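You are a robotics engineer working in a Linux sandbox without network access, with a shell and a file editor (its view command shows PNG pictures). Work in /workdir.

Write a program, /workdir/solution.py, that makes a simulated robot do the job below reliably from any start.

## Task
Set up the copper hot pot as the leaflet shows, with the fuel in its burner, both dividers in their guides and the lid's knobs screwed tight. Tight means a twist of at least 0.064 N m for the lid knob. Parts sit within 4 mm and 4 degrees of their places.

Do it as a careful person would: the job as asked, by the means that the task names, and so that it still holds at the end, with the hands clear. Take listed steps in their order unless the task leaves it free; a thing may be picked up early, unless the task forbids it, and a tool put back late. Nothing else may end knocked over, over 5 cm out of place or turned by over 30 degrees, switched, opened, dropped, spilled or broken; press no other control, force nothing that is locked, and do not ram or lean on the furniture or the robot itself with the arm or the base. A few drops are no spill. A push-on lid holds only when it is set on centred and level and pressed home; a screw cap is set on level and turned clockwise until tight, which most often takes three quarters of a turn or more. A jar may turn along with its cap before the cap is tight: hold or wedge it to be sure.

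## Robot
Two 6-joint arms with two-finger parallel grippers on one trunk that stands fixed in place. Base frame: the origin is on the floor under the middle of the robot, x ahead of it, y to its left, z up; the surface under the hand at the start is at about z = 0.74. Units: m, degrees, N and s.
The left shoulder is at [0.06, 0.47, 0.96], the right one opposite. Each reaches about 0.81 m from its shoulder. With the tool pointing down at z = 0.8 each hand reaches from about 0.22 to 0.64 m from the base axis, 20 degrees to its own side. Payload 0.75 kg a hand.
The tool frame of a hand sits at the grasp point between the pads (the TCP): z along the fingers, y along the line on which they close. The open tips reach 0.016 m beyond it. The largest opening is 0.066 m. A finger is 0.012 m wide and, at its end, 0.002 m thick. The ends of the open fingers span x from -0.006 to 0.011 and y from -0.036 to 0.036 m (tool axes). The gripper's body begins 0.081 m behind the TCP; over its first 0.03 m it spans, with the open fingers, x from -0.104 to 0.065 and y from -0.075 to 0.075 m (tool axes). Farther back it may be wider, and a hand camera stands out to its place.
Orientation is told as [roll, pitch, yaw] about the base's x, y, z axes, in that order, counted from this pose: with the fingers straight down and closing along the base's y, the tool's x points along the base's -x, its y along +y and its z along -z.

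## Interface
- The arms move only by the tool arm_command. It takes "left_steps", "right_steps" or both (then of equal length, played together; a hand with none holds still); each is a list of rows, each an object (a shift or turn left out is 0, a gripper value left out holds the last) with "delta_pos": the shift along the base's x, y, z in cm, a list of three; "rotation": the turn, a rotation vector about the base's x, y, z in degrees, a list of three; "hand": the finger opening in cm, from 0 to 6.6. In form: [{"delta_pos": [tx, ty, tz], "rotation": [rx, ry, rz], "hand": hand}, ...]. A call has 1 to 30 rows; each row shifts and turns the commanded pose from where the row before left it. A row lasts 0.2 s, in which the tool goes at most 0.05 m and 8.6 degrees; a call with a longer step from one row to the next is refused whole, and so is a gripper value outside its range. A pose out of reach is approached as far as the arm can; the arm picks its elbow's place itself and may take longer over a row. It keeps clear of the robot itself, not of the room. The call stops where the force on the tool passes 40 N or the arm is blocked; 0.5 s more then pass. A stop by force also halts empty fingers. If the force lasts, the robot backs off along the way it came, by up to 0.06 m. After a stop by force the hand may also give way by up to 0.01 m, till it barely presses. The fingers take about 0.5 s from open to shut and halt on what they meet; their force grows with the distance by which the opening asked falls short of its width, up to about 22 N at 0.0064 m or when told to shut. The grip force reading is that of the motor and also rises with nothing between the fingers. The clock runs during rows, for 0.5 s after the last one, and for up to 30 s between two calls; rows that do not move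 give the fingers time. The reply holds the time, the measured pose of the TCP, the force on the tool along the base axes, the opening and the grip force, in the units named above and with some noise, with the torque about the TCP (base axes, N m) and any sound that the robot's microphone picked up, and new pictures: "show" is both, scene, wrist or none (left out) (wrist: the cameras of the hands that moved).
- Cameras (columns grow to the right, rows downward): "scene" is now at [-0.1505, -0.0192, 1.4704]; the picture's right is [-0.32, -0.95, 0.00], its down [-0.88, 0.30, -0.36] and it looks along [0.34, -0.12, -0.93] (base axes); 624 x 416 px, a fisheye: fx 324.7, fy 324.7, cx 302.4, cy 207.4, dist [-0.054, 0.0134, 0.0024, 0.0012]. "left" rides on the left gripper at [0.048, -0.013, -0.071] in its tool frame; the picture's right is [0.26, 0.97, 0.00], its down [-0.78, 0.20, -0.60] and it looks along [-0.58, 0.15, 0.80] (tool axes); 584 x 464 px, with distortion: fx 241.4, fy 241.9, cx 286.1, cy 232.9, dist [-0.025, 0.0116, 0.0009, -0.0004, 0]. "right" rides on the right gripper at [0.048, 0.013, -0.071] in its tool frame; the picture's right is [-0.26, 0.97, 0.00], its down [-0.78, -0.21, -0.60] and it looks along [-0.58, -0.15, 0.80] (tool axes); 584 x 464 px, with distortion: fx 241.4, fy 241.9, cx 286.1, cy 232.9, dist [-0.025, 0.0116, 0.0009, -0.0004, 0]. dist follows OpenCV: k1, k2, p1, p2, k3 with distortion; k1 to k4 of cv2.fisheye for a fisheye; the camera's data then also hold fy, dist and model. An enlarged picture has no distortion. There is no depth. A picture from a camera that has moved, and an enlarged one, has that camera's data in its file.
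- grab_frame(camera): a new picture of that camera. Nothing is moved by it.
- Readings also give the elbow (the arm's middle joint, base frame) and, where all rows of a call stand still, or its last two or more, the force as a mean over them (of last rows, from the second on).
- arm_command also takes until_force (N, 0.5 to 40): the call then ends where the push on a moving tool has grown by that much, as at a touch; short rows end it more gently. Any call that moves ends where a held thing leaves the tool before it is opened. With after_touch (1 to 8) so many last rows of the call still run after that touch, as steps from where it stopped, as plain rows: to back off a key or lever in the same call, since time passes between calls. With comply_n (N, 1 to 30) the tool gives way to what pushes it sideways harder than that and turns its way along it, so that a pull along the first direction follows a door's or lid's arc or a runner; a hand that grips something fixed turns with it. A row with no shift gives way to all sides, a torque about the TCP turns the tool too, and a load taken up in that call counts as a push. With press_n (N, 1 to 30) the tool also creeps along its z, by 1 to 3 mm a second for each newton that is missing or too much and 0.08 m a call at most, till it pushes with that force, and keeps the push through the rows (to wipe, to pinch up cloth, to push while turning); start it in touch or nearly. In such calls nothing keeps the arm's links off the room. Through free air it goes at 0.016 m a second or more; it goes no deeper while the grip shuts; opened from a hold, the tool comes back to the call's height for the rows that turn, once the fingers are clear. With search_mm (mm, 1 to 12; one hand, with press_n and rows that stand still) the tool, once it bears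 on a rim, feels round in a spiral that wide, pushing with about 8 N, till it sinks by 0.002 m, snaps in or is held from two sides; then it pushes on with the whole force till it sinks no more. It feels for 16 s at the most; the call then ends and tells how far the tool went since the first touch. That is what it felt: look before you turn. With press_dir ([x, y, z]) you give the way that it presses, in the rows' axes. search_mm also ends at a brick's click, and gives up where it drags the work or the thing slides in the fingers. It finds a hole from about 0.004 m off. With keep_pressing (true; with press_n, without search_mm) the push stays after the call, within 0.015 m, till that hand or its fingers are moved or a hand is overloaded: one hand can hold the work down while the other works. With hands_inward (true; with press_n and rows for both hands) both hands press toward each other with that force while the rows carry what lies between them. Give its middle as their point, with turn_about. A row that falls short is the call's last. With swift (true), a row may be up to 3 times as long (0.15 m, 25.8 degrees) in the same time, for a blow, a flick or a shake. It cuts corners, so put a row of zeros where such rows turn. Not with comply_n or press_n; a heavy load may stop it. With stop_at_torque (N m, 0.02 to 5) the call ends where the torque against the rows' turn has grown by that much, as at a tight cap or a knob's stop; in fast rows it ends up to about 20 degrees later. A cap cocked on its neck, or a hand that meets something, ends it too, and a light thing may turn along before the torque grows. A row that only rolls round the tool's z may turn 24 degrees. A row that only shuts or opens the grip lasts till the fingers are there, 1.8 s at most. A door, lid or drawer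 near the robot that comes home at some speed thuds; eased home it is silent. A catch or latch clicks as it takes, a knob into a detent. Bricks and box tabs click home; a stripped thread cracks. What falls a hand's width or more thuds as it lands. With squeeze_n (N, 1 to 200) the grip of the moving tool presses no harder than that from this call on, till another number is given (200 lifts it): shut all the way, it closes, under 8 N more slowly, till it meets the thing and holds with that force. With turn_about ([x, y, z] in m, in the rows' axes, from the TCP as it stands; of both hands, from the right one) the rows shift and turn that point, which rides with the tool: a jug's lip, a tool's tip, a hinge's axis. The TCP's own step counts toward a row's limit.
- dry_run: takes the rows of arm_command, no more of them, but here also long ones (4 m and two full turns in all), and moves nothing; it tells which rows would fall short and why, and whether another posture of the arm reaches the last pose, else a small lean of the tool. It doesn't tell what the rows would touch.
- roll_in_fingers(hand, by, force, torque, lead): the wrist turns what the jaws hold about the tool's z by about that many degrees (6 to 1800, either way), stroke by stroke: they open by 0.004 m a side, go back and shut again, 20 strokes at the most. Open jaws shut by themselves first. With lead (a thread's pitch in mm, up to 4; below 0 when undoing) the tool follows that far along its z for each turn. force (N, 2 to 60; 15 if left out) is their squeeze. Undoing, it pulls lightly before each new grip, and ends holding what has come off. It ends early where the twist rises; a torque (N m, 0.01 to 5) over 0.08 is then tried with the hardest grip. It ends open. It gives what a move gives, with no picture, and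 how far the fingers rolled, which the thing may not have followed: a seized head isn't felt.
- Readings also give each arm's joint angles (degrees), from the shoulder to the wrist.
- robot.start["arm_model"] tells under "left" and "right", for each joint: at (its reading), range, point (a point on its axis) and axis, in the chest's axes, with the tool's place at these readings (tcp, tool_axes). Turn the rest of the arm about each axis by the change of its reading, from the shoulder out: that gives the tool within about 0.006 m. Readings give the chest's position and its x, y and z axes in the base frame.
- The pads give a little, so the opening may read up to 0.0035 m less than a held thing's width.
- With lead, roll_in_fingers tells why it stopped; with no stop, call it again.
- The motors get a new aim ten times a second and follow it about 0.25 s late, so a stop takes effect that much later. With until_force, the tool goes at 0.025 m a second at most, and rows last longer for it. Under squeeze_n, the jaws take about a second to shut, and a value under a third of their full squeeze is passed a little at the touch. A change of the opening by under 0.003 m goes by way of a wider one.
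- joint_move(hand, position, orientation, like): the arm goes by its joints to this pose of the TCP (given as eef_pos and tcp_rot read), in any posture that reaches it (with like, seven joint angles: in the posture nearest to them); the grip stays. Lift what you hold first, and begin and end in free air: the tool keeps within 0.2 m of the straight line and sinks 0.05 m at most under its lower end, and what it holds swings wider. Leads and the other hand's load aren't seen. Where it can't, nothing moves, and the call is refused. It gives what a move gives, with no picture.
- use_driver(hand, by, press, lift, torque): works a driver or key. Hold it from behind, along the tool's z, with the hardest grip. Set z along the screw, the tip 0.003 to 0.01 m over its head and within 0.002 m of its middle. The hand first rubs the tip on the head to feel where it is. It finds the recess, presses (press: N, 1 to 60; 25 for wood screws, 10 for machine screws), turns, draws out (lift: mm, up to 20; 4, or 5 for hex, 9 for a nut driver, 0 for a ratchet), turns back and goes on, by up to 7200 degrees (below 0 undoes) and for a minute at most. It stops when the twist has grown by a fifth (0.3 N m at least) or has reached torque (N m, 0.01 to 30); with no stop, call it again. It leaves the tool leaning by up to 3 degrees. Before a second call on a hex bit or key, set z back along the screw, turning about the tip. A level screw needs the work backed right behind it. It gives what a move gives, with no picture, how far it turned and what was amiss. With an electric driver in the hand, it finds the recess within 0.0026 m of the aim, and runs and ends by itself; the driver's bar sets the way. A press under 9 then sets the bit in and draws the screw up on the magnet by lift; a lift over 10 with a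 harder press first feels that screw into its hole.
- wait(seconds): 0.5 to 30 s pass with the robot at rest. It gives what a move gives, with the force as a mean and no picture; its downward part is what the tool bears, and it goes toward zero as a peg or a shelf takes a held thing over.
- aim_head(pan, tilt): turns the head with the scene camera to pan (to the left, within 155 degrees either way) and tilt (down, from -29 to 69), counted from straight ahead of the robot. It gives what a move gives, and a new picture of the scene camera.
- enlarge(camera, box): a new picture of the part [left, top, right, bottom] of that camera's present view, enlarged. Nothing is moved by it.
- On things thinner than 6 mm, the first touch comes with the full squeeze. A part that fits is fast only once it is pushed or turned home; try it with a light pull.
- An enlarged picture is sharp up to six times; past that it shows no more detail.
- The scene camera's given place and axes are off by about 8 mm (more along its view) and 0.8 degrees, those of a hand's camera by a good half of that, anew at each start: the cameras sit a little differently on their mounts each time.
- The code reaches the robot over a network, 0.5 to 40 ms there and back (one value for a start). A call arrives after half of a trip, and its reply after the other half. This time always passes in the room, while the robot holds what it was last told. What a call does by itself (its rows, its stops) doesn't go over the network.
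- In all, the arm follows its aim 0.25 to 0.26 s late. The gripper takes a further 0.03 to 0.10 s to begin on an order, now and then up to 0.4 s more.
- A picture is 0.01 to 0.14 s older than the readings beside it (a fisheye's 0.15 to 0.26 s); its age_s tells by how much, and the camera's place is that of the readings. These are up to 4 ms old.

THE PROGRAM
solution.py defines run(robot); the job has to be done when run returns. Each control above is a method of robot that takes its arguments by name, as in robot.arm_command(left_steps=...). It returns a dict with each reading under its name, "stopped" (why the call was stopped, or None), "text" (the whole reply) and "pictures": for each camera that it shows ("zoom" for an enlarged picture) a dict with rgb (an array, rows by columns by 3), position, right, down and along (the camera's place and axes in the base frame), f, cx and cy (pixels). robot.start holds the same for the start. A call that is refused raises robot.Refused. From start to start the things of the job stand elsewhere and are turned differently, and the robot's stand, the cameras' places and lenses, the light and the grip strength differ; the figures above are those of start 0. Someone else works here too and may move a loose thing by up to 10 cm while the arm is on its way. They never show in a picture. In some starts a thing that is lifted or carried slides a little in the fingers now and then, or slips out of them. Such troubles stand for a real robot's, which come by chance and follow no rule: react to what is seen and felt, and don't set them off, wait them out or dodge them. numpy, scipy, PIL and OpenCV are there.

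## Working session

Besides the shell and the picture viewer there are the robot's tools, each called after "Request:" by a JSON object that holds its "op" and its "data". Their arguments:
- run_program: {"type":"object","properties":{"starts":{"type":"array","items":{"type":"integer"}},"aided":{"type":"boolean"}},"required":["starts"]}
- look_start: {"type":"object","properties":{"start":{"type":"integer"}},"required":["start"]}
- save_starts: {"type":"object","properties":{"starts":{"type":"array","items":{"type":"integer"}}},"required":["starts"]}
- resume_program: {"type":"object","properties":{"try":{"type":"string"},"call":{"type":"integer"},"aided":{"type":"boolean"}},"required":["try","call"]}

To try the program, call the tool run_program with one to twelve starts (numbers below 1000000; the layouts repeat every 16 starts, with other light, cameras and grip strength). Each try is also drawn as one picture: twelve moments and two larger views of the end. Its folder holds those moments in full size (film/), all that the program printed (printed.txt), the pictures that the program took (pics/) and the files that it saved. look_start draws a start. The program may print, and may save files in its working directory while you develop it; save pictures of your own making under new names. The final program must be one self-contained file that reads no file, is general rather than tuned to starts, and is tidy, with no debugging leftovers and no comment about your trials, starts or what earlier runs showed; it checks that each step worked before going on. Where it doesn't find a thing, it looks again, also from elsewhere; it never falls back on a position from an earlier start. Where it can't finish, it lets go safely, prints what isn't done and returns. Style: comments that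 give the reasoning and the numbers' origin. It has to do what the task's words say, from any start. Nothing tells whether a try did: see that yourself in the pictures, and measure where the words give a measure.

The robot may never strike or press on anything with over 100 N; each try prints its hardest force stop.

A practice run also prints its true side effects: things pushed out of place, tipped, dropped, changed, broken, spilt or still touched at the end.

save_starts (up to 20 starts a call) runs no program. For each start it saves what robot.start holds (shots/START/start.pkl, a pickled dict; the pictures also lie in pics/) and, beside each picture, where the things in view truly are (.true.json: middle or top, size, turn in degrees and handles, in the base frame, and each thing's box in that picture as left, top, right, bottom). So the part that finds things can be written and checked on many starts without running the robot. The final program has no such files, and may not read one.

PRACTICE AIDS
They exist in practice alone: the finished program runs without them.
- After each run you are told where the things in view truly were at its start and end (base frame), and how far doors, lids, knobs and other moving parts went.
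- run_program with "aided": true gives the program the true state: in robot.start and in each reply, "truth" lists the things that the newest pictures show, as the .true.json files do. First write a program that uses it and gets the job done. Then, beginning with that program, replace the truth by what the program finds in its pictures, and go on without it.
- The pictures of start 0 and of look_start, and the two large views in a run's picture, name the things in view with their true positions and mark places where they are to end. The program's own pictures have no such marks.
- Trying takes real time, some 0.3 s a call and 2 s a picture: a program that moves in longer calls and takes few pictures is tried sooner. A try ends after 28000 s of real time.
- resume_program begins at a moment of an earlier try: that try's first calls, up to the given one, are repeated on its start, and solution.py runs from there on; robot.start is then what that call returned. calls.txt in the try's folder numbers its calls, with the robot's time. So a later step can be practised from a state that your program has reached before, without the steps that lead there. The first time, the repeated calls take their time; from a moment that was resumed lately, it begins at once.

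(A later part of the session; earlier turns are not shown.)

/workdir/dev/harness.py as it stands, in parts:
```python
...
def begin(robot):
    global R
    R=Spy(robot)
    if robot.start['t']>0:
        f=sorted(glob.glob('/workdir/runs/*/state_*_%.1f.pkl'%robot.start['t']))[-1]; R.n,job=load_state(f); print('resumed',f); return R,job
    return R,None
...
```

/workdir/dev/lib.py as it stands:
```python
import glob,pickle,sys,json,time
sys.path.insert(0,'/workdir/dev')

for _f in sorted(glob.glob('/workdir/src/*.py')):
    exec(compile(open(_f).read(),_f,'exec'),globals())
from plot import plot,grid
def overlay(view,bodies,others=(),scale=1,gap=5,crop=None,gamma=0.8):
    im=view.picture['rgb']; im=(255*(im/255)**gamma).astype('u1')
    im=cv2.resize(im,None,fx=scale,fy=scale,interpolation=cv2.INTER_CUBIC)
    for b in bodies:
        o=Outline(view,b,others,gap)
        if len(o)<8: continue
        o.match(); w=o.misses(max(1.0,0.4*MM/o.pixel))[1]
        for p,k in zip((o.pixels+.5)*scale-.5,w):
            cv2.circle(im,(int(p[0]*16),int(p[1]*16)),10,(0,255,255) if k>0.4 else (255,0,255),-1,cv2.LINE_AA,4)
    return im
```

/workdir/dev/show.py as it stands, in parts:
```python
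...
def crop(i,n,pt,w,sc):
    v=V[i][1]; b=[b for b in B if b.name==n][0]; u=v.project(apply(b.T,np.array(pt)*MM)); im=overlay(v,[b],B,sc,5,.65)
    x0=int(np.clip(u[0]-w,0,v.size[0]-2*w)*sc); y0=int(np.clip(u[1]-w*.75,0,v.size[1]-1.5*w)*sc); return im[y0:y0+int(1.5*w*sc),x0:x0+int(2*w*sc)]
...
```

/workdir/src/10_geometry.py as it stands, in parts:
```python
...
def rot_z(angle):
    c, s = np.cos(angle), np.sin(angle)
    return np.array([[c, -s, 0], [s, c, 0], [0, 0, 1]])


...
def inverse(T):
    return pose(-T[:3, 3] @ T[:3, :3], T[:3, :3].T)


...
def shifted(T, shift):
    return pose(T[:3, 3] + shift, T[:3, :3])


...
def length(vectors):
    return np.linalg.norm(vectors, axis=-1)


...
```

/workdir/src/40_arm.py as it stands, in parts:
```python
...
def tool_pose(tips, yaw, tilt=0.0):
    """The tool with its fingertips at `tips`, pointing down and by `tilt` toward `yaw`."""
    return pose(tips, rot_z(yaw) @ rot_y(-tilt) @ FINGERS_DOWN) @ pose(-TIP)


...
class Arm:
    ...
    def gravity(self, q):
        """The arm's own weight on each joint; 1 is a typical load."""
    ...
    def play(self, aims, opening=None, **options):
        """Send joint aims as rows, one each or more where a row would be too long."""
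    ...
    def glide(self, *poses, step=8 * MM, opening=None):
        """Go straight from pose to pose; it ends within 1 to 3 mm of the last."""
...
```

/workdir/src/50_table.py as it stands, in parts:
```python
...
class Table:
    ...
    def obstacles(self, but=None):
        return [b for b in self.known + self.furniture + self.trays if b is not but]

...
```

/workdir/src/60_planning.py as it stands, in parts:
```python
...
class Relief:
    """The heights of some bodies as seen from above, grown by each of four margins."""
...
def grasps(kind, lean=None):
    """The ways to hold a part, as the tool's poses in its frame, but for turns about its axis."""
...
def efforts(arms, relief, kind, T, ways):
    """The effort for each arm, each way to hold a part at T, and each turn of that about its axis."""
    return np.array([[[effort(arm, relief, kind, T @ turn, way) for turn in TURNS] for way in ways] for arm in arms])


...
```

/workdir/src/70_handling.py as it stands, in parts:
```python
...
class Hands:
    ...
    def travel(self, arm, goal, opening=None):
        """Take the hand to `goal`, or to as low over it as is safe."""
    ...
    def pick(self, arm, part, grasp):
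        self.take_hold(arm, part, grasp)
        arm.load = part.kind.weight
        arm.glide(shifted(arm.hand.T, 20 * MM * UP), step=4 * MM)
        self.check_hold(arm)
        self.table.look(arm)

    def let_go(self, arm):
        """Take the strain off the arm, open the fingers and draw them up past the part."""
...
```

Request:
{"op": "resume_program", "data": {"try": "016_start0", "call": 368, "aided": true}}

```text
start 0: the program ran to its end; ended at 646 s after 93 calls; force stops 0; side effects: none; picture: runs/017_start0/film.png
truly, at the start (base frame, m): hot pot base middle [0.374, 0.026, 0.747], turned -11.0 degrees; burner cup middle [0.306, -0.128, 0.759], turned -90.0 degrees; fuel tablet middle [0.292, -0.196, 0.755], turned -70.0 degrees; flame ring middle [0.378, -0.147, 0.756], turned -2.0 degrees; pot stand middle [0.316, 0.381, 0.778], turned -1.0 degrees; copper pot middle [0.493, 0.29, 0.804], turned -90.0 degrees; broth divider middle [0.292, 0.211, 0.765], turned -90.0 degrees; broth divider middle [0.348, 0.211, 0.765], turned -90.0 degrees; copper lid middle [0.494, -0.295, 0.76], turned -90.0 degrees; chimney pipe middle [0.316, -0.282, 0.77], turned -90.0 degrees; chimney cap middle [0.33, -0.477, 0.754], turned 174.0 degrees; lid knob middle [0.536, -0.008, 0.753], turned -102.0 degrees; lid knob middle [0.633, -0.305, 0.753], turned 144.0 degrees; burner tray middle [0.426, -0.24, 0.746], turned -90.0 degrees; pot tray middle [0.421, 0.291, 0.748], turned -90.0 degrees; hot pot leaflet middle [0.721, 0.031, 0.873], turned -94.0 degrees
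truly, at the end (base frame, m): hot pot base middle [0.31, 0.055, 0.747], turned -12.0 degrees; fuel tablet middle [0.311, 0.056, 0.76], turned -133.0 degrees; flame ring middle [0.31, 0.054, 0.778], turned 85.0 degrees; pot stand middle [0.312, 0.055, 0.779], turned 78.0 degrees; copper pot middle [0.312, 0.055, 0.864], turned -101.0 degrees; broth divider middle [0.303, 0.004, 0.837], turned -100.0 degrees; copper lid middle [0.31, 0.053, 0.888], turned -104.0 degrees; chimney pipe middle [0.316, -0.282, 0.77], turned -90.0 degrees; chimney cap middle [0.33, -0.477, 0.754], turned 174.0 degrees; lid knob middle [0.536, -0.008, 0.753], turned -102.0 degrees; pot tray middle [0.421, 0.291, 0.748], turned -90.0 degrees; burner tray middle [0.426, -0.24, 0.746], turned -90.0 degrees; hot pot leaflet middle [0.721, 0.031, 0.873], turned -94.0 degrees
resumed /workdir/runs/016_start0/state_0368_509.5.pkl
           ~^^^^^^^^^^^^^
  File "/workdir/src/40_arm.py", line 239, in play
    raise Trouble(f"the {self.side} arm was stopped: {self.reply['stopped']}")
lib.Trouble: the right arm was stopped: stopped in row 4 (right hand): the held thing left the tool; the commanded pose is now the measured one

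calls 461 real 197 s
```

```bash
cd /workdir; cat runs/017_start0/log.txt | grep -v "^ \|Traceback" | cut -c1-190; ls runs/017_start0/state*; head -3 runs/017_start0/calls.txt; tail -2 runs/017_start0/calls.txt
```

```text
369 STEP divider t=510 real=0
369   take left divider [300.2 210.6 745.1] -91/0
371    look hand[-0.4 -1.4 0.9] 0.5d | divider m0.64 d[-0.3 -0.5 -0.1]
373    look hand[-0.7 0.7 -0.3] 0.9d | divider m0.51 d[-0.4 -0.7 0.1]
375    settle True 2 [0.5 -0.7 0.6] 0.3d
377    look hand[-0.1 -0.2 -0.1] 0.3d | divider m0.48 d[-0.1 0.1 0.0]
382    settle True 5 [-0.5 0.2 0.3] 0.1d
383    grip 0.0 -> 3.1
385    look hand[-0.1 0.2 0.2] 0.6d | divider m0.48 tilt0.9 dh[-0.2 0.1 -0.1] 0.1d
385   lower divider on pot True [306.4 2.7 816.7]
388    look hand[-0.0 -0.3 0.4] 0.2d | pot m0.74/0.55 d[0.9 0.1 -0.2] | divider m0.66/0.65 tilt0.8 dh[0.1 -0.2 -0.7] 0.3d rel[-13.5 -50.9 98.5] err[-0.5 0.1 -0.5] tt0
391    look hand[0.3 0.1 -0.8] 0.1d | pot m0.69/0.49 d[0.3 -0.0 -0.1] | divider m0.65/0.62 tilt1.6 dh[0.2 -0.1 -0.7] 1.1d rel[-11.3 -51.0 14.8] err[-1.3 -1.0 -0.2] tt0
397    settle True 6 [0.0 0.3 -0.7] 0.1d
399    look hand[-0.1 -0.2 -0.3] 0.1d | pot m0.67/0.48 d[0.0 -0.0 -0.0] | divider m0.63/0.56 tilt0.1 dh[0.0 -0.0 -0.2] 0.5d rel[-12.1 -50.0 15.6] err[-1.1 -1.0 -0.4] tt1
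402    look hand[-0.2 0.2 -1.3] 0.6d | pot m0.00/0.52 d[-0.7 -0.2 0.6] | divider m0.00/0.34 tilt0.5 dh[-4.2 -0.0 0.4] 0.9d rel[-12.3 -54.8 -29.3] err[-1.3 -4.8 -2.3] tt1
404    grip 16.0 -> 16.0
407    look hand[-0.4 -0.4 1.8] 0.6d | pot m0.61/0.47 d[0.1 -0.3 -0.0] | divider m0.66/0.35 tilt1.7 rel[-12.9 -55.2 -27.9] err[-1.9 -5.2 -0.9] tt0
408 STEP lid t=561 real=55
408   take right lid [498.4 -298.4 745.2] 76/10
412    look hand[-0.6 0.3 0.5] 0.1d | lid m0.74 d[-0.5 0.0 -0.1]
414    look hand[0.3 -0.0 0.3] 0.2d | lid m0.70 d[-0.0 -0.0 -0.0]
416    look hand[0.2 0.4 -0.0] 0.2d | lid m0.71 d[0.1 0.0 -0.0]
417    settle True 1 [-0.2 0.1 -0.2] 0.2d
418    grip 0.0 -> 59.3
420    look hand[-0.7 -0.5 0.8] 0.3d | lid m0.64 tilt0.1 dh[-0.4 -0.1 -0.1] 0.3d
420   lower lid on pot True [318.1 52.8 858.2]
424    look hand[-0.0 0.5 0.4] 0.2d | pot m0.54/0.42 d[0.2 0.6 -0.0] | lid m0.60/0.60 tilt0.4 dh[-0.0 -0.0 0.0] 0.4d rel[0.0 0.7 89.4] err[0.0 -0.3 -0.6] tt1
427    look hand[0.6 0.1 -0.5] 1.0d | pot m0.59/0.43 d[0.1 0.2 0.1] | lid m0.61/0.61 tilt0.7 dh[0.0 0.0 -0.0] 0.5d rel[2.5 2.0 71.9] err[0.5 0.0 -1.1] tt1
427    settle False 0 [2.5 2.2 2.4] 1.4d
429    look hand[-0.3 -0.3 0.2] 0.1d | pot m0.59/0.42 d[0.2 -0.1 -0.3] | lid m0.62/0.60 tilt0.7 dh[0.0 -0.0 0.0] 0.2d rel[2.1 1.7 72.5] err[0.1 -0.3 -0.5] tt1
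429    settle False 0 [2.1 1.8 3.0] 1.2d
431    look hand[-0.0 -0.0 0.2] 0.2d | pot m0.58/0.42 d[-0.0 0.0 0.0] | lid m0.62/0.60 tilt0.7 dh[0.0 0.0 -0.0] 0.1d rel[2.0 1.7 72.6] err[0.0 -0.3 -1.4] tt1
431    settle False 0 [2.0 1.8 3.1] 1.1d
433    look hand[-0.1 0.0 0.2] 0.1d | pot m0.61/0.42 d[-0.0 -0.0 -0.0] | lid m0.63/0.60 tilt0.7 dh[-0.0 -0.0 -0.0] 0.0d rel[1.9 1.7 72.9] err[-0.1 -0.3 -1.1] tt1
433    settle False 0 [1.9 1.9 3.4] 1.2d
435    look hand[-0.1 0.0 0.2] 0.1d | pot m0.61/0.43 d[0.0 -0.0 -0.0] | lid m0.63/0.60 tilt0.7 dh[0.0 -0.0 0.0] 0.0d rel[1.9 1.7 73.0] err[-0.1 -0.3 -1.0] tt1
435    settle False 0 [1.9 1.9 3.5] 1.3d
438    look hand[0.1 -1.0 -1.9] 3.8d | pot m0.52/0.36 d[0.4 0.1 -1.0] | lid m0.06/0.11 tilt3.5 dh[-0.5 -0.2 0.7] 5.5d rel[0.2 -0.3 25.8] err[1.2 0.7 -1.2] tt16
438    settle False 0 [0.8 0.6 7.4] 4.9d
440    look hand[-0.6 0.9 1.5] 2.9d | pot m0.59/0.44 d[0.1 1.3 1.3] | lid m0.49/0.53 tilt16.2 dh[7.7 0.3 -2.6] 22.0d rel[-1.1 -1.6 26.7] err[-0.1 0.4 0.7] tt16
440    settle False 0 [-3.0 -5.3 8.8] 16.1d
442    look hand[-0.7 -0.4 0.5] 0.0d | pot m0.62/0.43 d[-0.7 -0.3 0.3] | lid m0.50/0.54 tilt16.1 dh[-0.0 0.0 0.0] 0.2d rel[-1.1 -1.7 26.9] err[-0.1 0.3 0.9] tt16
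442    settle False 0 [-3.1 -5.4 9.0] 16.0d
444    look hand[0.5 0.1 -0.5] 0.0d | pot m0.58/0.44 d[0.6 0.2 -0.4] | lid m0.49/0.54 tilt16.1 dh[0.0 0.0 0.0] 0.1d rel[-1.1 -1.7 26.8] err[-0.1 0.3 -0.2] tt16
444    settle False 0 [-3.1 -5.4 8.9] 16.1d
446    look hand[-0.6 -0.3 0.6] 0.0d | pot m0.61/0.44 d[-0.6 -0.2 0.5] | lid m0.48/0.54 tilt16.1 dh[-0.0 -0.0 -0.0] 0.1d rel[-1.1 -1.7 26.9] err[-0.1 0.3 -0.1] tt16
446    settle False 0 [-3.1 -5.4 9.0] 16.1d
449    look hand[-1.3 -1.0 -1.0] 1.2d | pot m0.63/0.25 d[-0.7 0.1 -0.6] | lid m0.31/0.53 tilt13.6 dh[4.6 -0.8 -3.2] 16.6d rel[1.5 0.1 23.1] err[1.5 1.1 -0.9] tt14
450    settle False 1 [1.1 -0.6 14.3] 4.3d
452    look hand[1.4 1.1 1.0] 0.6d | pot m0.72/0.47 d[2.0 0.6 0.1] | lid m0.55/0.53 tilt12.6 dh[4.1 0.7 -4.7] 7.6d rel[-0.8 -1.9 22.5] err[0.2 0.1 -0.5] tt12
452    settle False 0 [-2.3 -4.8 16.4] 13.2d
454    look hand[-0.7 -0.3 0.3] 0.3d | pot m0.71/0.46 d[-0.6 -0.3 0.3] | lid m0.55/0.54 tilt12.5 dh[-0.1 0.1 -0.0] 0.1d rel[-0.9 -1.9 22.5] err[0.1 0.1 -0.5] tt12
454    settle False 0 [-2.3 -4.8 16.4] 13.2d
456    grip 66.0 -> 65.9
459    look hand[0.9 0.3 -0.0] 1.2d | pot m0.71/0.45 d[0.4 0.1 -0.0] | lid m0.58/0.56 tilt12.7 rel[-1.1 -1.9 23.1] err[-0.1 0.1 -0.9] tt12
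460 STEP knob t=643 real=194
460   take right knob [636.4 -309.3 739.9] 11/10
461    !! [] stopped in row 4 (right hand): the held thing left the tool; the commanded pose is now the measured one
461 TROUBLE the right arm was stopped: stopped in row 4 (right hand): the held thing left the tool; the commanded pose is now the measured one
lib.Trouble: the right arm was stopped: stopped in row 4 (right hand): the held thing left the tool; the commanded pose is now the measured one

runs/017_start0/state_0369_510.5.pkl
runs/017_start0/state_0408_560.6.pkl
runs/017_start0/state_0460_643.4.pkl
1 2.8 s joint_move
2 4.3 s joint_move
3 5.6 s aim_head
460 643.4 s wait
461 645.9 s arm_command
```

View /workdir/runs/017_start0/film.png

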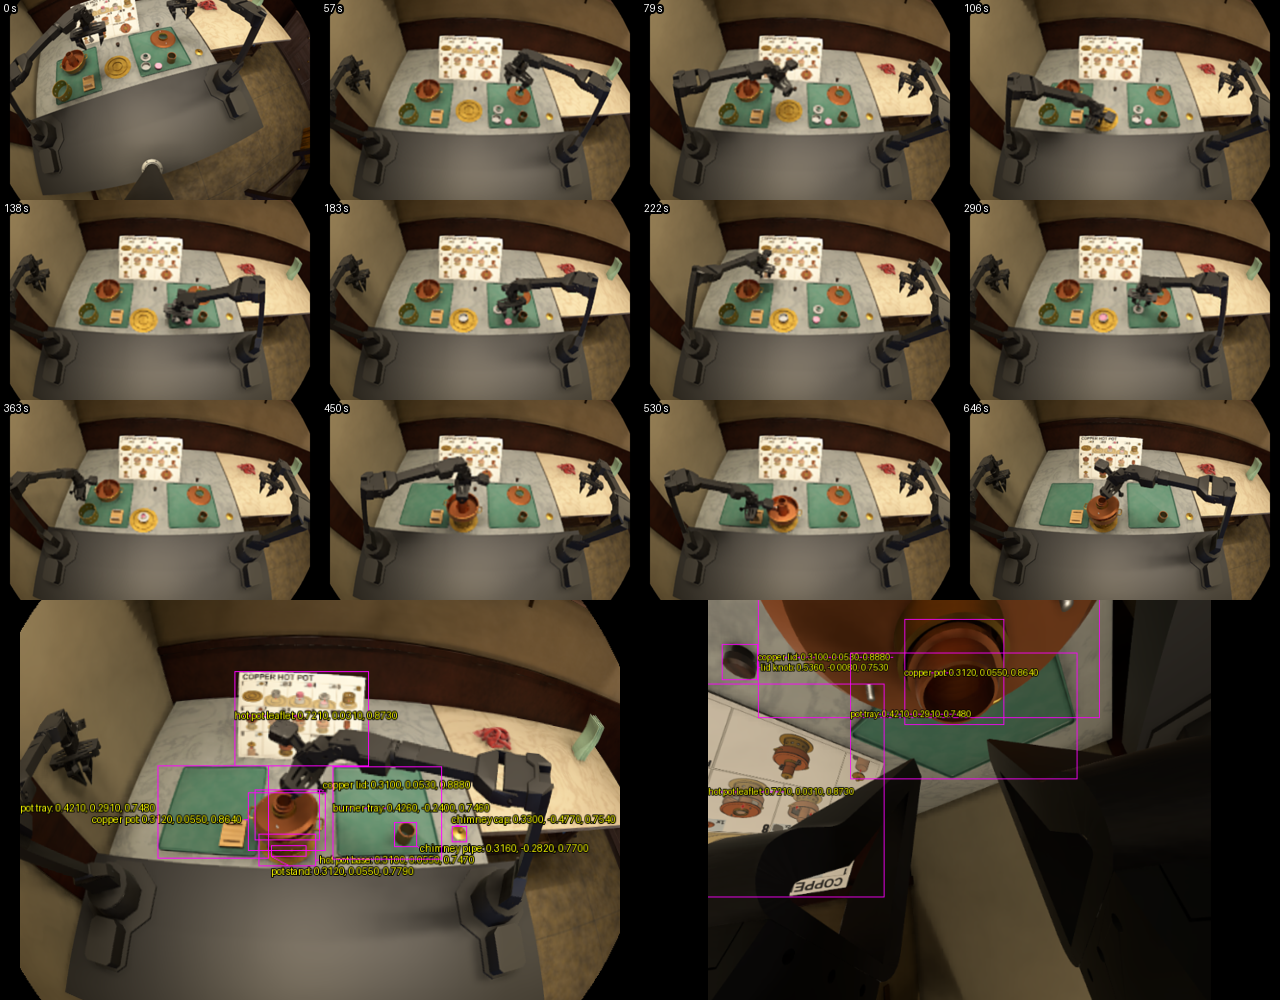

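```bash
cd /workdir; cat > solution.py <<'EOF'
import sys; sys.path.insert(0,'/workdir/dev')
import harness
from harness import *
def band(arm,tag,out):
    mid=arm.q-arm.sag(arm.q); amp=np.array([1.2,4.5,-2.5,1.5,-2,2])*DEG; rec=[]
    for k,s in enumerate((-1,1,-.9,.9,-.8,.8)):
        a0=arm.aim; arm.play([a0+(mid+s*amp-a0)*i/8 for i in range(1,9)]); rec.append((np.sign(s*amp),arm.q-arm.aim))
    rec=np.array(rec); hi=np.array([rec[rec[:,0,j]<0,1,j].mean() for j in range(6)]); lo=np.array([rec[rec[:,0,j]>0,1,j].mean() for j in range(6)])
    arm.play([mid]); reach=length((arm.hand.at-arm.shoulder)[:2])
    print(tag,'D%.2f'%reach,'g',arm.gravity(arm.q)[[1,2,4]].round(2),'mid',((hi+lo)/2/DEG).round(2),'half',((hi-lo)/2/DEG).round(2)); out.append((tag,arm.q,arm.load,rec))
def run(robot):
    R,J=begin(robot); H=J.hands; T=J.table; out=[]; np.set_printoptions(suppress=True,linewidth=200)
    for arm,kind in zip(J.arms,(POT,LID)):
        for load in (0,1):
            part=T.part(kind)
            if load:
                home=part.T; ways=grasps(kind,0); e=efforts([arm],Relief(T.obstacles(part)),kind,part.T,ways); H.pick(arm,part,TURNS[e.argmin()]@ways[0])
            for D,tilt in ((.33,0),(.43,0),(.52,0))+(((.62,30),) if not load else ()):
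                b=-arm.sign*10*DEG; g=tool_pose(arm.shoulder+rot_z(b)@[D,0,0.0],b,tilt*DEG); H.travel(arm,g); band(arm,arm.side[0]+str(load),out)
            if load: H.travel(arm,shifted(home@inverse(arm.hold),.02*UP)); arm.glide(shifted(home@inverse(arm.hold),-.004*UP)); H.let_go(arm)
    pickle.dump(out,open('band.pkl','wb'))
EOF
```

```text
(no output)
```

Request:
{"op": "resume_program", "data": {"try": "016_start0", "call": 295, "aided": true}}

```text
start 0: the program ran to its end; ended at 716 s after 148 calls; force stops 0; side effects: none; picture: runs/018_start0/film.png
truly, at the start (base frame, m): hot pot base middle [0.374, 0.026, 0.747], turned -11.0 degrees; burner cup middle [0.306, -0.128, 0.759], turned -90.0 degrees; fuel tablet middle [0.292, -0.196, 0.755], turned -70.0 degrees; flame ring middle [0.378, -0.147, 0.756], turned -2.0 degrees; pot stand middle [0.316, 0.381, 0.778], turned -1.0 degrees; copper pot middle [0.493, 0.29, 0.804], turned -90.0 degrees; broth divider middle [0.292, 0.211, 0.765], turned -90.0 degrees; broth divider middle [0.348, 0.211, 0.765], turned -90.0 degrees; copper lid middle [0.494, -0.295, 0.76], turned -90.0 degrees; chimney pipe middle [0.316, -0.282, 0.77], turned -90.0 degrees; chimney cap middle [0.33, -0.477, 0.754], turned 174.0 degrees; lid knob middle [0.536, -0.008, 0.753], turned -102.0 degrees; lid knob middle [0.633, -0.305, 0.753], turned 144.0 degrees; burner tray middle [0.426, -0.24, 0.746], turned -90.0 degrees; pot tray middle [0.421, 0.291, 0.748], turned -90.0 degrees; hot pot leaflet middle [0.721, 0.031, 0.873], turned -94.0 degrees
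truly, at the end (base frame, m): hot pot base middle [0.31, 0.055, 0.747], turned -12.0 degrees; flame ring middle [0.31, 0.054, 0.778], turned 85.0 degrees; pot stand middle [0.311, 0.055, 0.779], turned 77.0 degrees; copper pot middle [0.493, 0.291, 0.804], turned -91.0 degrees; broth divider middle [0.292, 0.211, 0.765], turned -90.0 degrees; broth divider middle [0.348, 0.211, 0.765], turned -90.0 degrees; copper lid middle [0.498, -0.295, 0.76], turned -88.0 degrees; chimney pipe middle [0.316, -0.282, 0.77], turned -90.0 degrees; chimney cap middle [0.33, -0.477, 0.754], turned 174.0 degrees; lid knob middle [0.536, -0.008, 0.753], turned -102.0 degrees; lid knob middle [0.633, -0.305, 0.753], turned 144.0 degrees; burner tray middle [0.426, -0.24, 0.746], turned -90.0 degrees; hot pot leaflet middle [0.721, 0.031, 0.873], turned -94.0 degrees; pot tray middle [0.421, 0.291, 0.748], turned -90.0 degrees
resumed /workdir/runs/016_start0/state_0295_427.3.pkl
l0 D0.34 g [0.58 0.96 0.02] mid [-0.32  1.09 -0.13 -0.03  0.36 -0.25] half [0.06 0.76 0.37 0.29 0.36 0.02]
l0 D0.44 g [ 0.81  0.97 -0.01] mid [-0.25  1.52 -0.43  0.01  0.63 -0.17] half [0.18 1.1  0.47 0.24 0.3  0.24]
l0 D0.53 g [ 1.02  1.   -0.01] mid [-0.27  1.87 -0.49  0.01  0.64 -0.29] half [0.13 1.26 0.56 0.18 0.17 0.2 ]
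l0 D0.62 g [1.09 1.16 0.49] mid [-0.22  1.89 -0.4   0.14  0.72 -0.17] half [0.19 1.2  0.37 0.16 0.39 0.34]
l1 D0.34 g [0.58 0.96 0.01] mid [-0.25  1.65 -0.09 -0.08  0.53 -0.17] half [0.11 1.   0.47 0.2  0.28 0.05]
l1 D0.44 g [ 0.81  0.97 -0.  ] mid [-0.26  2.12 -0.14  0.03  0.6  -0.17] half [0.12 1.14 0.41 0.25 0.29 0.03]
l1 D0.53 g [ 1.02  1.   -0.  ] mid [-0.17  2.71 -0.44 -0.14  0.73 -0.13] half [0.08 1.42 0.45 0.31 0.2  0.04]
r0 D0.34 g [ 0.59  0.94 -0.01] mid [-0.    0.99  0.22 -0.05 -0.06 -0.19] half [0.11 0.88 0.48 0.15 0.21 0.2 ]
r0 D0.44 g [ 0.82  0.97 -0.  ] mid [ 0.03  1.4   0.01  0.02  0.14 -0.15] half [0.18 1.08 0.52 0.14 0.18 0.25]
r0 D0.53 g [ 1.03  1.   -0.  ] mid [ 0.03  1.78 -0.22 -0.03  0.23 -0.17] half [0.17 1.21 0.42 0.09 0.22 0.16]
r0 D0.62 g [1.09 1.16 0.5 ] mid [-0.09  1.84 -0.19  0.07  0.55 -0.08] half [0.16 1.28 0.53 0.08 0.07 0.31]
r1 D0.34 g [0.59 0.96 0.03] mid [-0.1   1.21  0.21 -0.12  0.08 -0.22] half [0.2  0.9  0.4  0.09 0.27 0.42]
r1 D0.44 g [0.82 0.98 0.01] mid [-0.11  1.67  0.07 -0.08  0.14 -0.27] half [0.05 1.12 0.49 0.29 0.11 0.01]
r1 D0.53 g [1.03 1.   0.  ] mid [-0.09  2.    0.15 -0.07  0.04 -0.26] half [ 0.08  1.44  0.76  0.28 -0.08  0.16]
```

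```bash
cd /workdir/dev; cat > tr.py <<'EOF'
from lib import *
def trace(d):
    out=[]; f=open(f'/workdir/runs/{d}/trace.pkl','rb')
    try:
        while 1: out.append(pickle.load(f))
    except EOFError: return out
np.set_printoptions(suppress=True,linewidth=200,precision=2,floatmode='fixed',sign=' ')
if __name__=='__main__':
    for t in trace('017_start0')[:48]:
        A=t['aims']
        if len(A)==2 and np.abs(A[1]-t['aim0']).max()>0: print(t['n'],'want',(A[1]-t['aim0'])/.85/DEG,'got',(t['q']-t['q0'])/DEG,'lag',(t['q']-A[1])/DEG)
        elif len(A)>3: print(t['n'],t['side'][0],'FOLLOW dir',np.sign(A[-2]-A[-1]).astype(int),'lag',(t['q']-A[-1])/DEG)
    for tag,q,load,rec in pickle.load(open('/workdir/runs/018_start0/band.pkl','rb'))[8:10]: print(rec[:,1]/DEG)
EOF
python3 tr.py
```

```text
370 l FOLLOW dir [ 1 -1  1  1 -1 -1] lag [-0.45  0.90 -0.36  0.21  0.34 -0.44]
372 l FOLLOW dir [ 1  1  1 -1 -1  1] lag [-0.28  1.36 -0.19  0.15  0.34 -0.58]
374 want [ 0.00  0.20 -0.56  0.22  0.64  0.58] got [-0.01  0.08 -0.15  0.26  0.60  0.48] lag [-0.30  1.27  0.14  0.23  0.39 -0.60]
375 want [ 0.00  0.17 -0.50 -0.02  0.18  0.09] got [-0.04  0.14 -0.60  0.05  0.19  0.22] lag [-0.34  1.26 -0.03  0.29  0.43 -0.46]
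376 l FOLLOW dir [ 1  1  1 -1 -1 -1] lag [-0.13  1.41 -0.31  0.04  0.44 -0.44]
378 want [ 0.18 -0.18  0.38 -0.06 -0.49  0.21] got [ 0.04 -0.28  0.47 -0.05 -0.82  0.09] lag [-0.24  1.28 -0.17  0.05  0.03 -0.53]
379 want [ 0.15  0.00  0.09 -0.03  0.07  0.15] got [ 0.02  0.02 -0.04  0.04  0.66 -0.02] lag [-0.35  1.30 -0.29  0.11  0.63 -0.68]
380 want [ 0.13  0.00  0.09 -0.06 -0.53  0.16] got [ 0.30  0.01  0.01 -0.03 -0.79  0.44] lag [-0.16  1.31 -0.36  0.14  0.29 -0.38]
381 want [-0.15  0.00  0.07 -0.09  0.28 -0.21] got [-0.20 -0.00  0.00 -0.13  0.20 -0.19] lag [-0.23  1.31 -0.41  0.08  0.25 -0.39]
382 want [ 0.04  0.00  0.07  0.06  0.08 -0.04] got [-0.02  0.00 -0.01  0.07  0.36 -0.08] lag [-0.27  1.31 -0.48  0.10  0.54 -0.44]
384 l FOLLOW dir [-1 -1 -1 -1  1  1] lag [-0.25  1.15 -0.07  0.28  0.48 -0.69]
386 l FOLLOW dir [-1  1 -1 -1  1 -1] lag [-0.19  1.96 -0.22  0.13  0.50 -0.40]
389 l FOLLOW dir [ 1  1  1  1 -1  1] lag [-0.09  2.16 -0.78  0.30  0.71 -0.18]
392 want [ 0.42 -1.02  1.47 -1.10 -1.25  1.09] got [ 0.29 -0.49  1.27 -0.98 -1.26  1.06] lag [-0.16  2.54 -0.76  0.25  0.51 -0.04]
393 want [ 0.16 -0.69  0.51 -0.20 -0.30  0.10] got [ 0.11 -0.60  0.57 -0.25 -0.42 -0.02] lag [-0.19  2.53 -0.62  0.18  0.35 -0.15]
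394 want [ 0.06 -0.20  0.13  0.03 -0.08  0.14] got [ 0.06 -0.10  0.06  0.14  0.06  0.02] lag [-0.19  2.60 -0.67  0.30  0.47 -0.25]
395 want [ 0.01 -0.00 -0.10 -0.12  0.03  0.12] got [-0.02 -0.13  0.11 -0.00  0.02  0.08] lag [-0.21  2.47 -0.48  0.40  0.47 -0.28]
396 want [ 0.03 -0.00  0.01 -0.11 -0.21  0.05] got [ 0.05 -0.02 -0.10 -0.18 -0.26 -0.01] lag [-0.19  2.46 -0.58  0.31  0.38 -0.32]
397 want [-0.01  0.00  0.13  0.06  0.03  0.06] got [-0.03 -0.02  0.29  0.12 -0.11  0.15] lag [-0.21  2.44 -0.40  0.39  0.24 -0.22]
400 l FOLLOW dir [ 1  1  1  1 -1  1] lag [-0.12  1.53 -0.47  0.20  0.60 -0.42]
405 l FOLLOW dir [-1 -1 -1 -1  1  1] lag [-0.12  1.83  0.13  0.11  0.13 -0.36]
410 l FOLLOW dir [ 1 -1  1  1  1 -1] lag [-0.23 -0.03  0.62  0.20 -0.15 -0.36]
411 r FOLLOW dir [ 1  1 -1  1  1 -1] lag [-0.12  1.60  0.11 -0.30  0.36 -0.09]
413 r FOLLOW dir [-1  1  1  1 -1 -1] lag [-0.01  1.55 -0.20  0.05  0.30 -0.22]
415 r FOLLOW dir [-1  1  1  1 -1 -1] lag [ 0.00  1.59 -0.17 -0.12  0.18  0.12]
417 want [ 0.02 -0.00  0.10 -0.06 -0.01  0.07] got [-0.00 -0.00  0.16  0.10 -0.04 -0.20] lag [-0.02  1.59 -0.10  0.03  0.14 -0.13]
419 r FOLLOW dir [ 1 -1 -1 -1  1  1] lag [ 0.04  1.57  0.40 -0.30  0.16  0.19]
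422 r FOLLOW dir [ 1  1 -1 -1  1  1] lag [ 0.03  2.00 -0.49 -0.08  0.81 -0.26]
425 r FOLLOW dir [-1 -1  1  1 -1  1] lag [-0.12  2.76 -1.15  0.04  0.78 -0.23]
436 r FOLLOW dir [ 1  1  1  1 -1 -1] lag [-0.01  2.04 -0.90  0.06  0.81 -0.44]
447 r FOLLOW dir [ 1 -1  1 -1 -1  1] lag [-0.03  0.89 -0.38 -0.17  0.63 -0.00]
450 want [ -0.45  -3.82  12.93   2.11 -18.22  -4.57] got [ -0.51  -3.82  10.67   2.57 -15.82  -3.46] lag [-0.16  0.32 -0.71  0.61  0.30  0.42]
457 r FOLLOW dir [ 1 -1 -1 -1  1  1] lag [-0.02  1.51  0.28 -0.20  0.29 -0.06]
461 r FOLLOW dir [-1  1 -1  1  1  1] lag [ 47.25 -26.48  27.71   2.33 -24.79  -7.72]
[[ 0.21  2.55 -0.48  0.24 -0.11 -0.04]
 [-0.19  0.33  0.58 -0.26  0.29 -0.52]
 [ 0.10  2.43 -0.58  0.20  0.11  0.05]
 [-0.07  0.25  0.46 -0.12  0.40 -0.31]
 [ 0.31  2.48 -0.49  0.05 -0.12  0.29]
 [-0.20  0.39  0.53  0.03  0.29 -0.35]]
[[ 0.25  2.98 -0.58 -0.12 -0.15  0.15]
 [-0.20  0.65  0.19 -0.12  0.68 -0.37]
 [ 0.13  2.88 -0.63  0.22  0.23 -0.05]
 [-0.07  0.82 -0.16 -0.17  0.86 -0.14]
 [ 0.21  3.11 -0.70  0.07 -0.03 -0.14]
 [-0.14  0.25  0.58 -0.09 -0.19 -0.46]]
```

```bash
cd /workdir/runs/017_start0; python3 - <<'EOF'
from PIL import Image
import numpy as np
ims=[]
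for n in (399,407):
    im=Image.open('look_%04d.jpg'%n); ims.append(np.hstack([np.array(im.crop((100,0,500,400)).resize((600,600))),np.array(im.crop((584+150,150,584+450,450)).resize((600,600)))]))
Image.fromarray(np.vstack(ims)).save('/workdir/pics/m.png')
EOF
```

```text
(no output)
```

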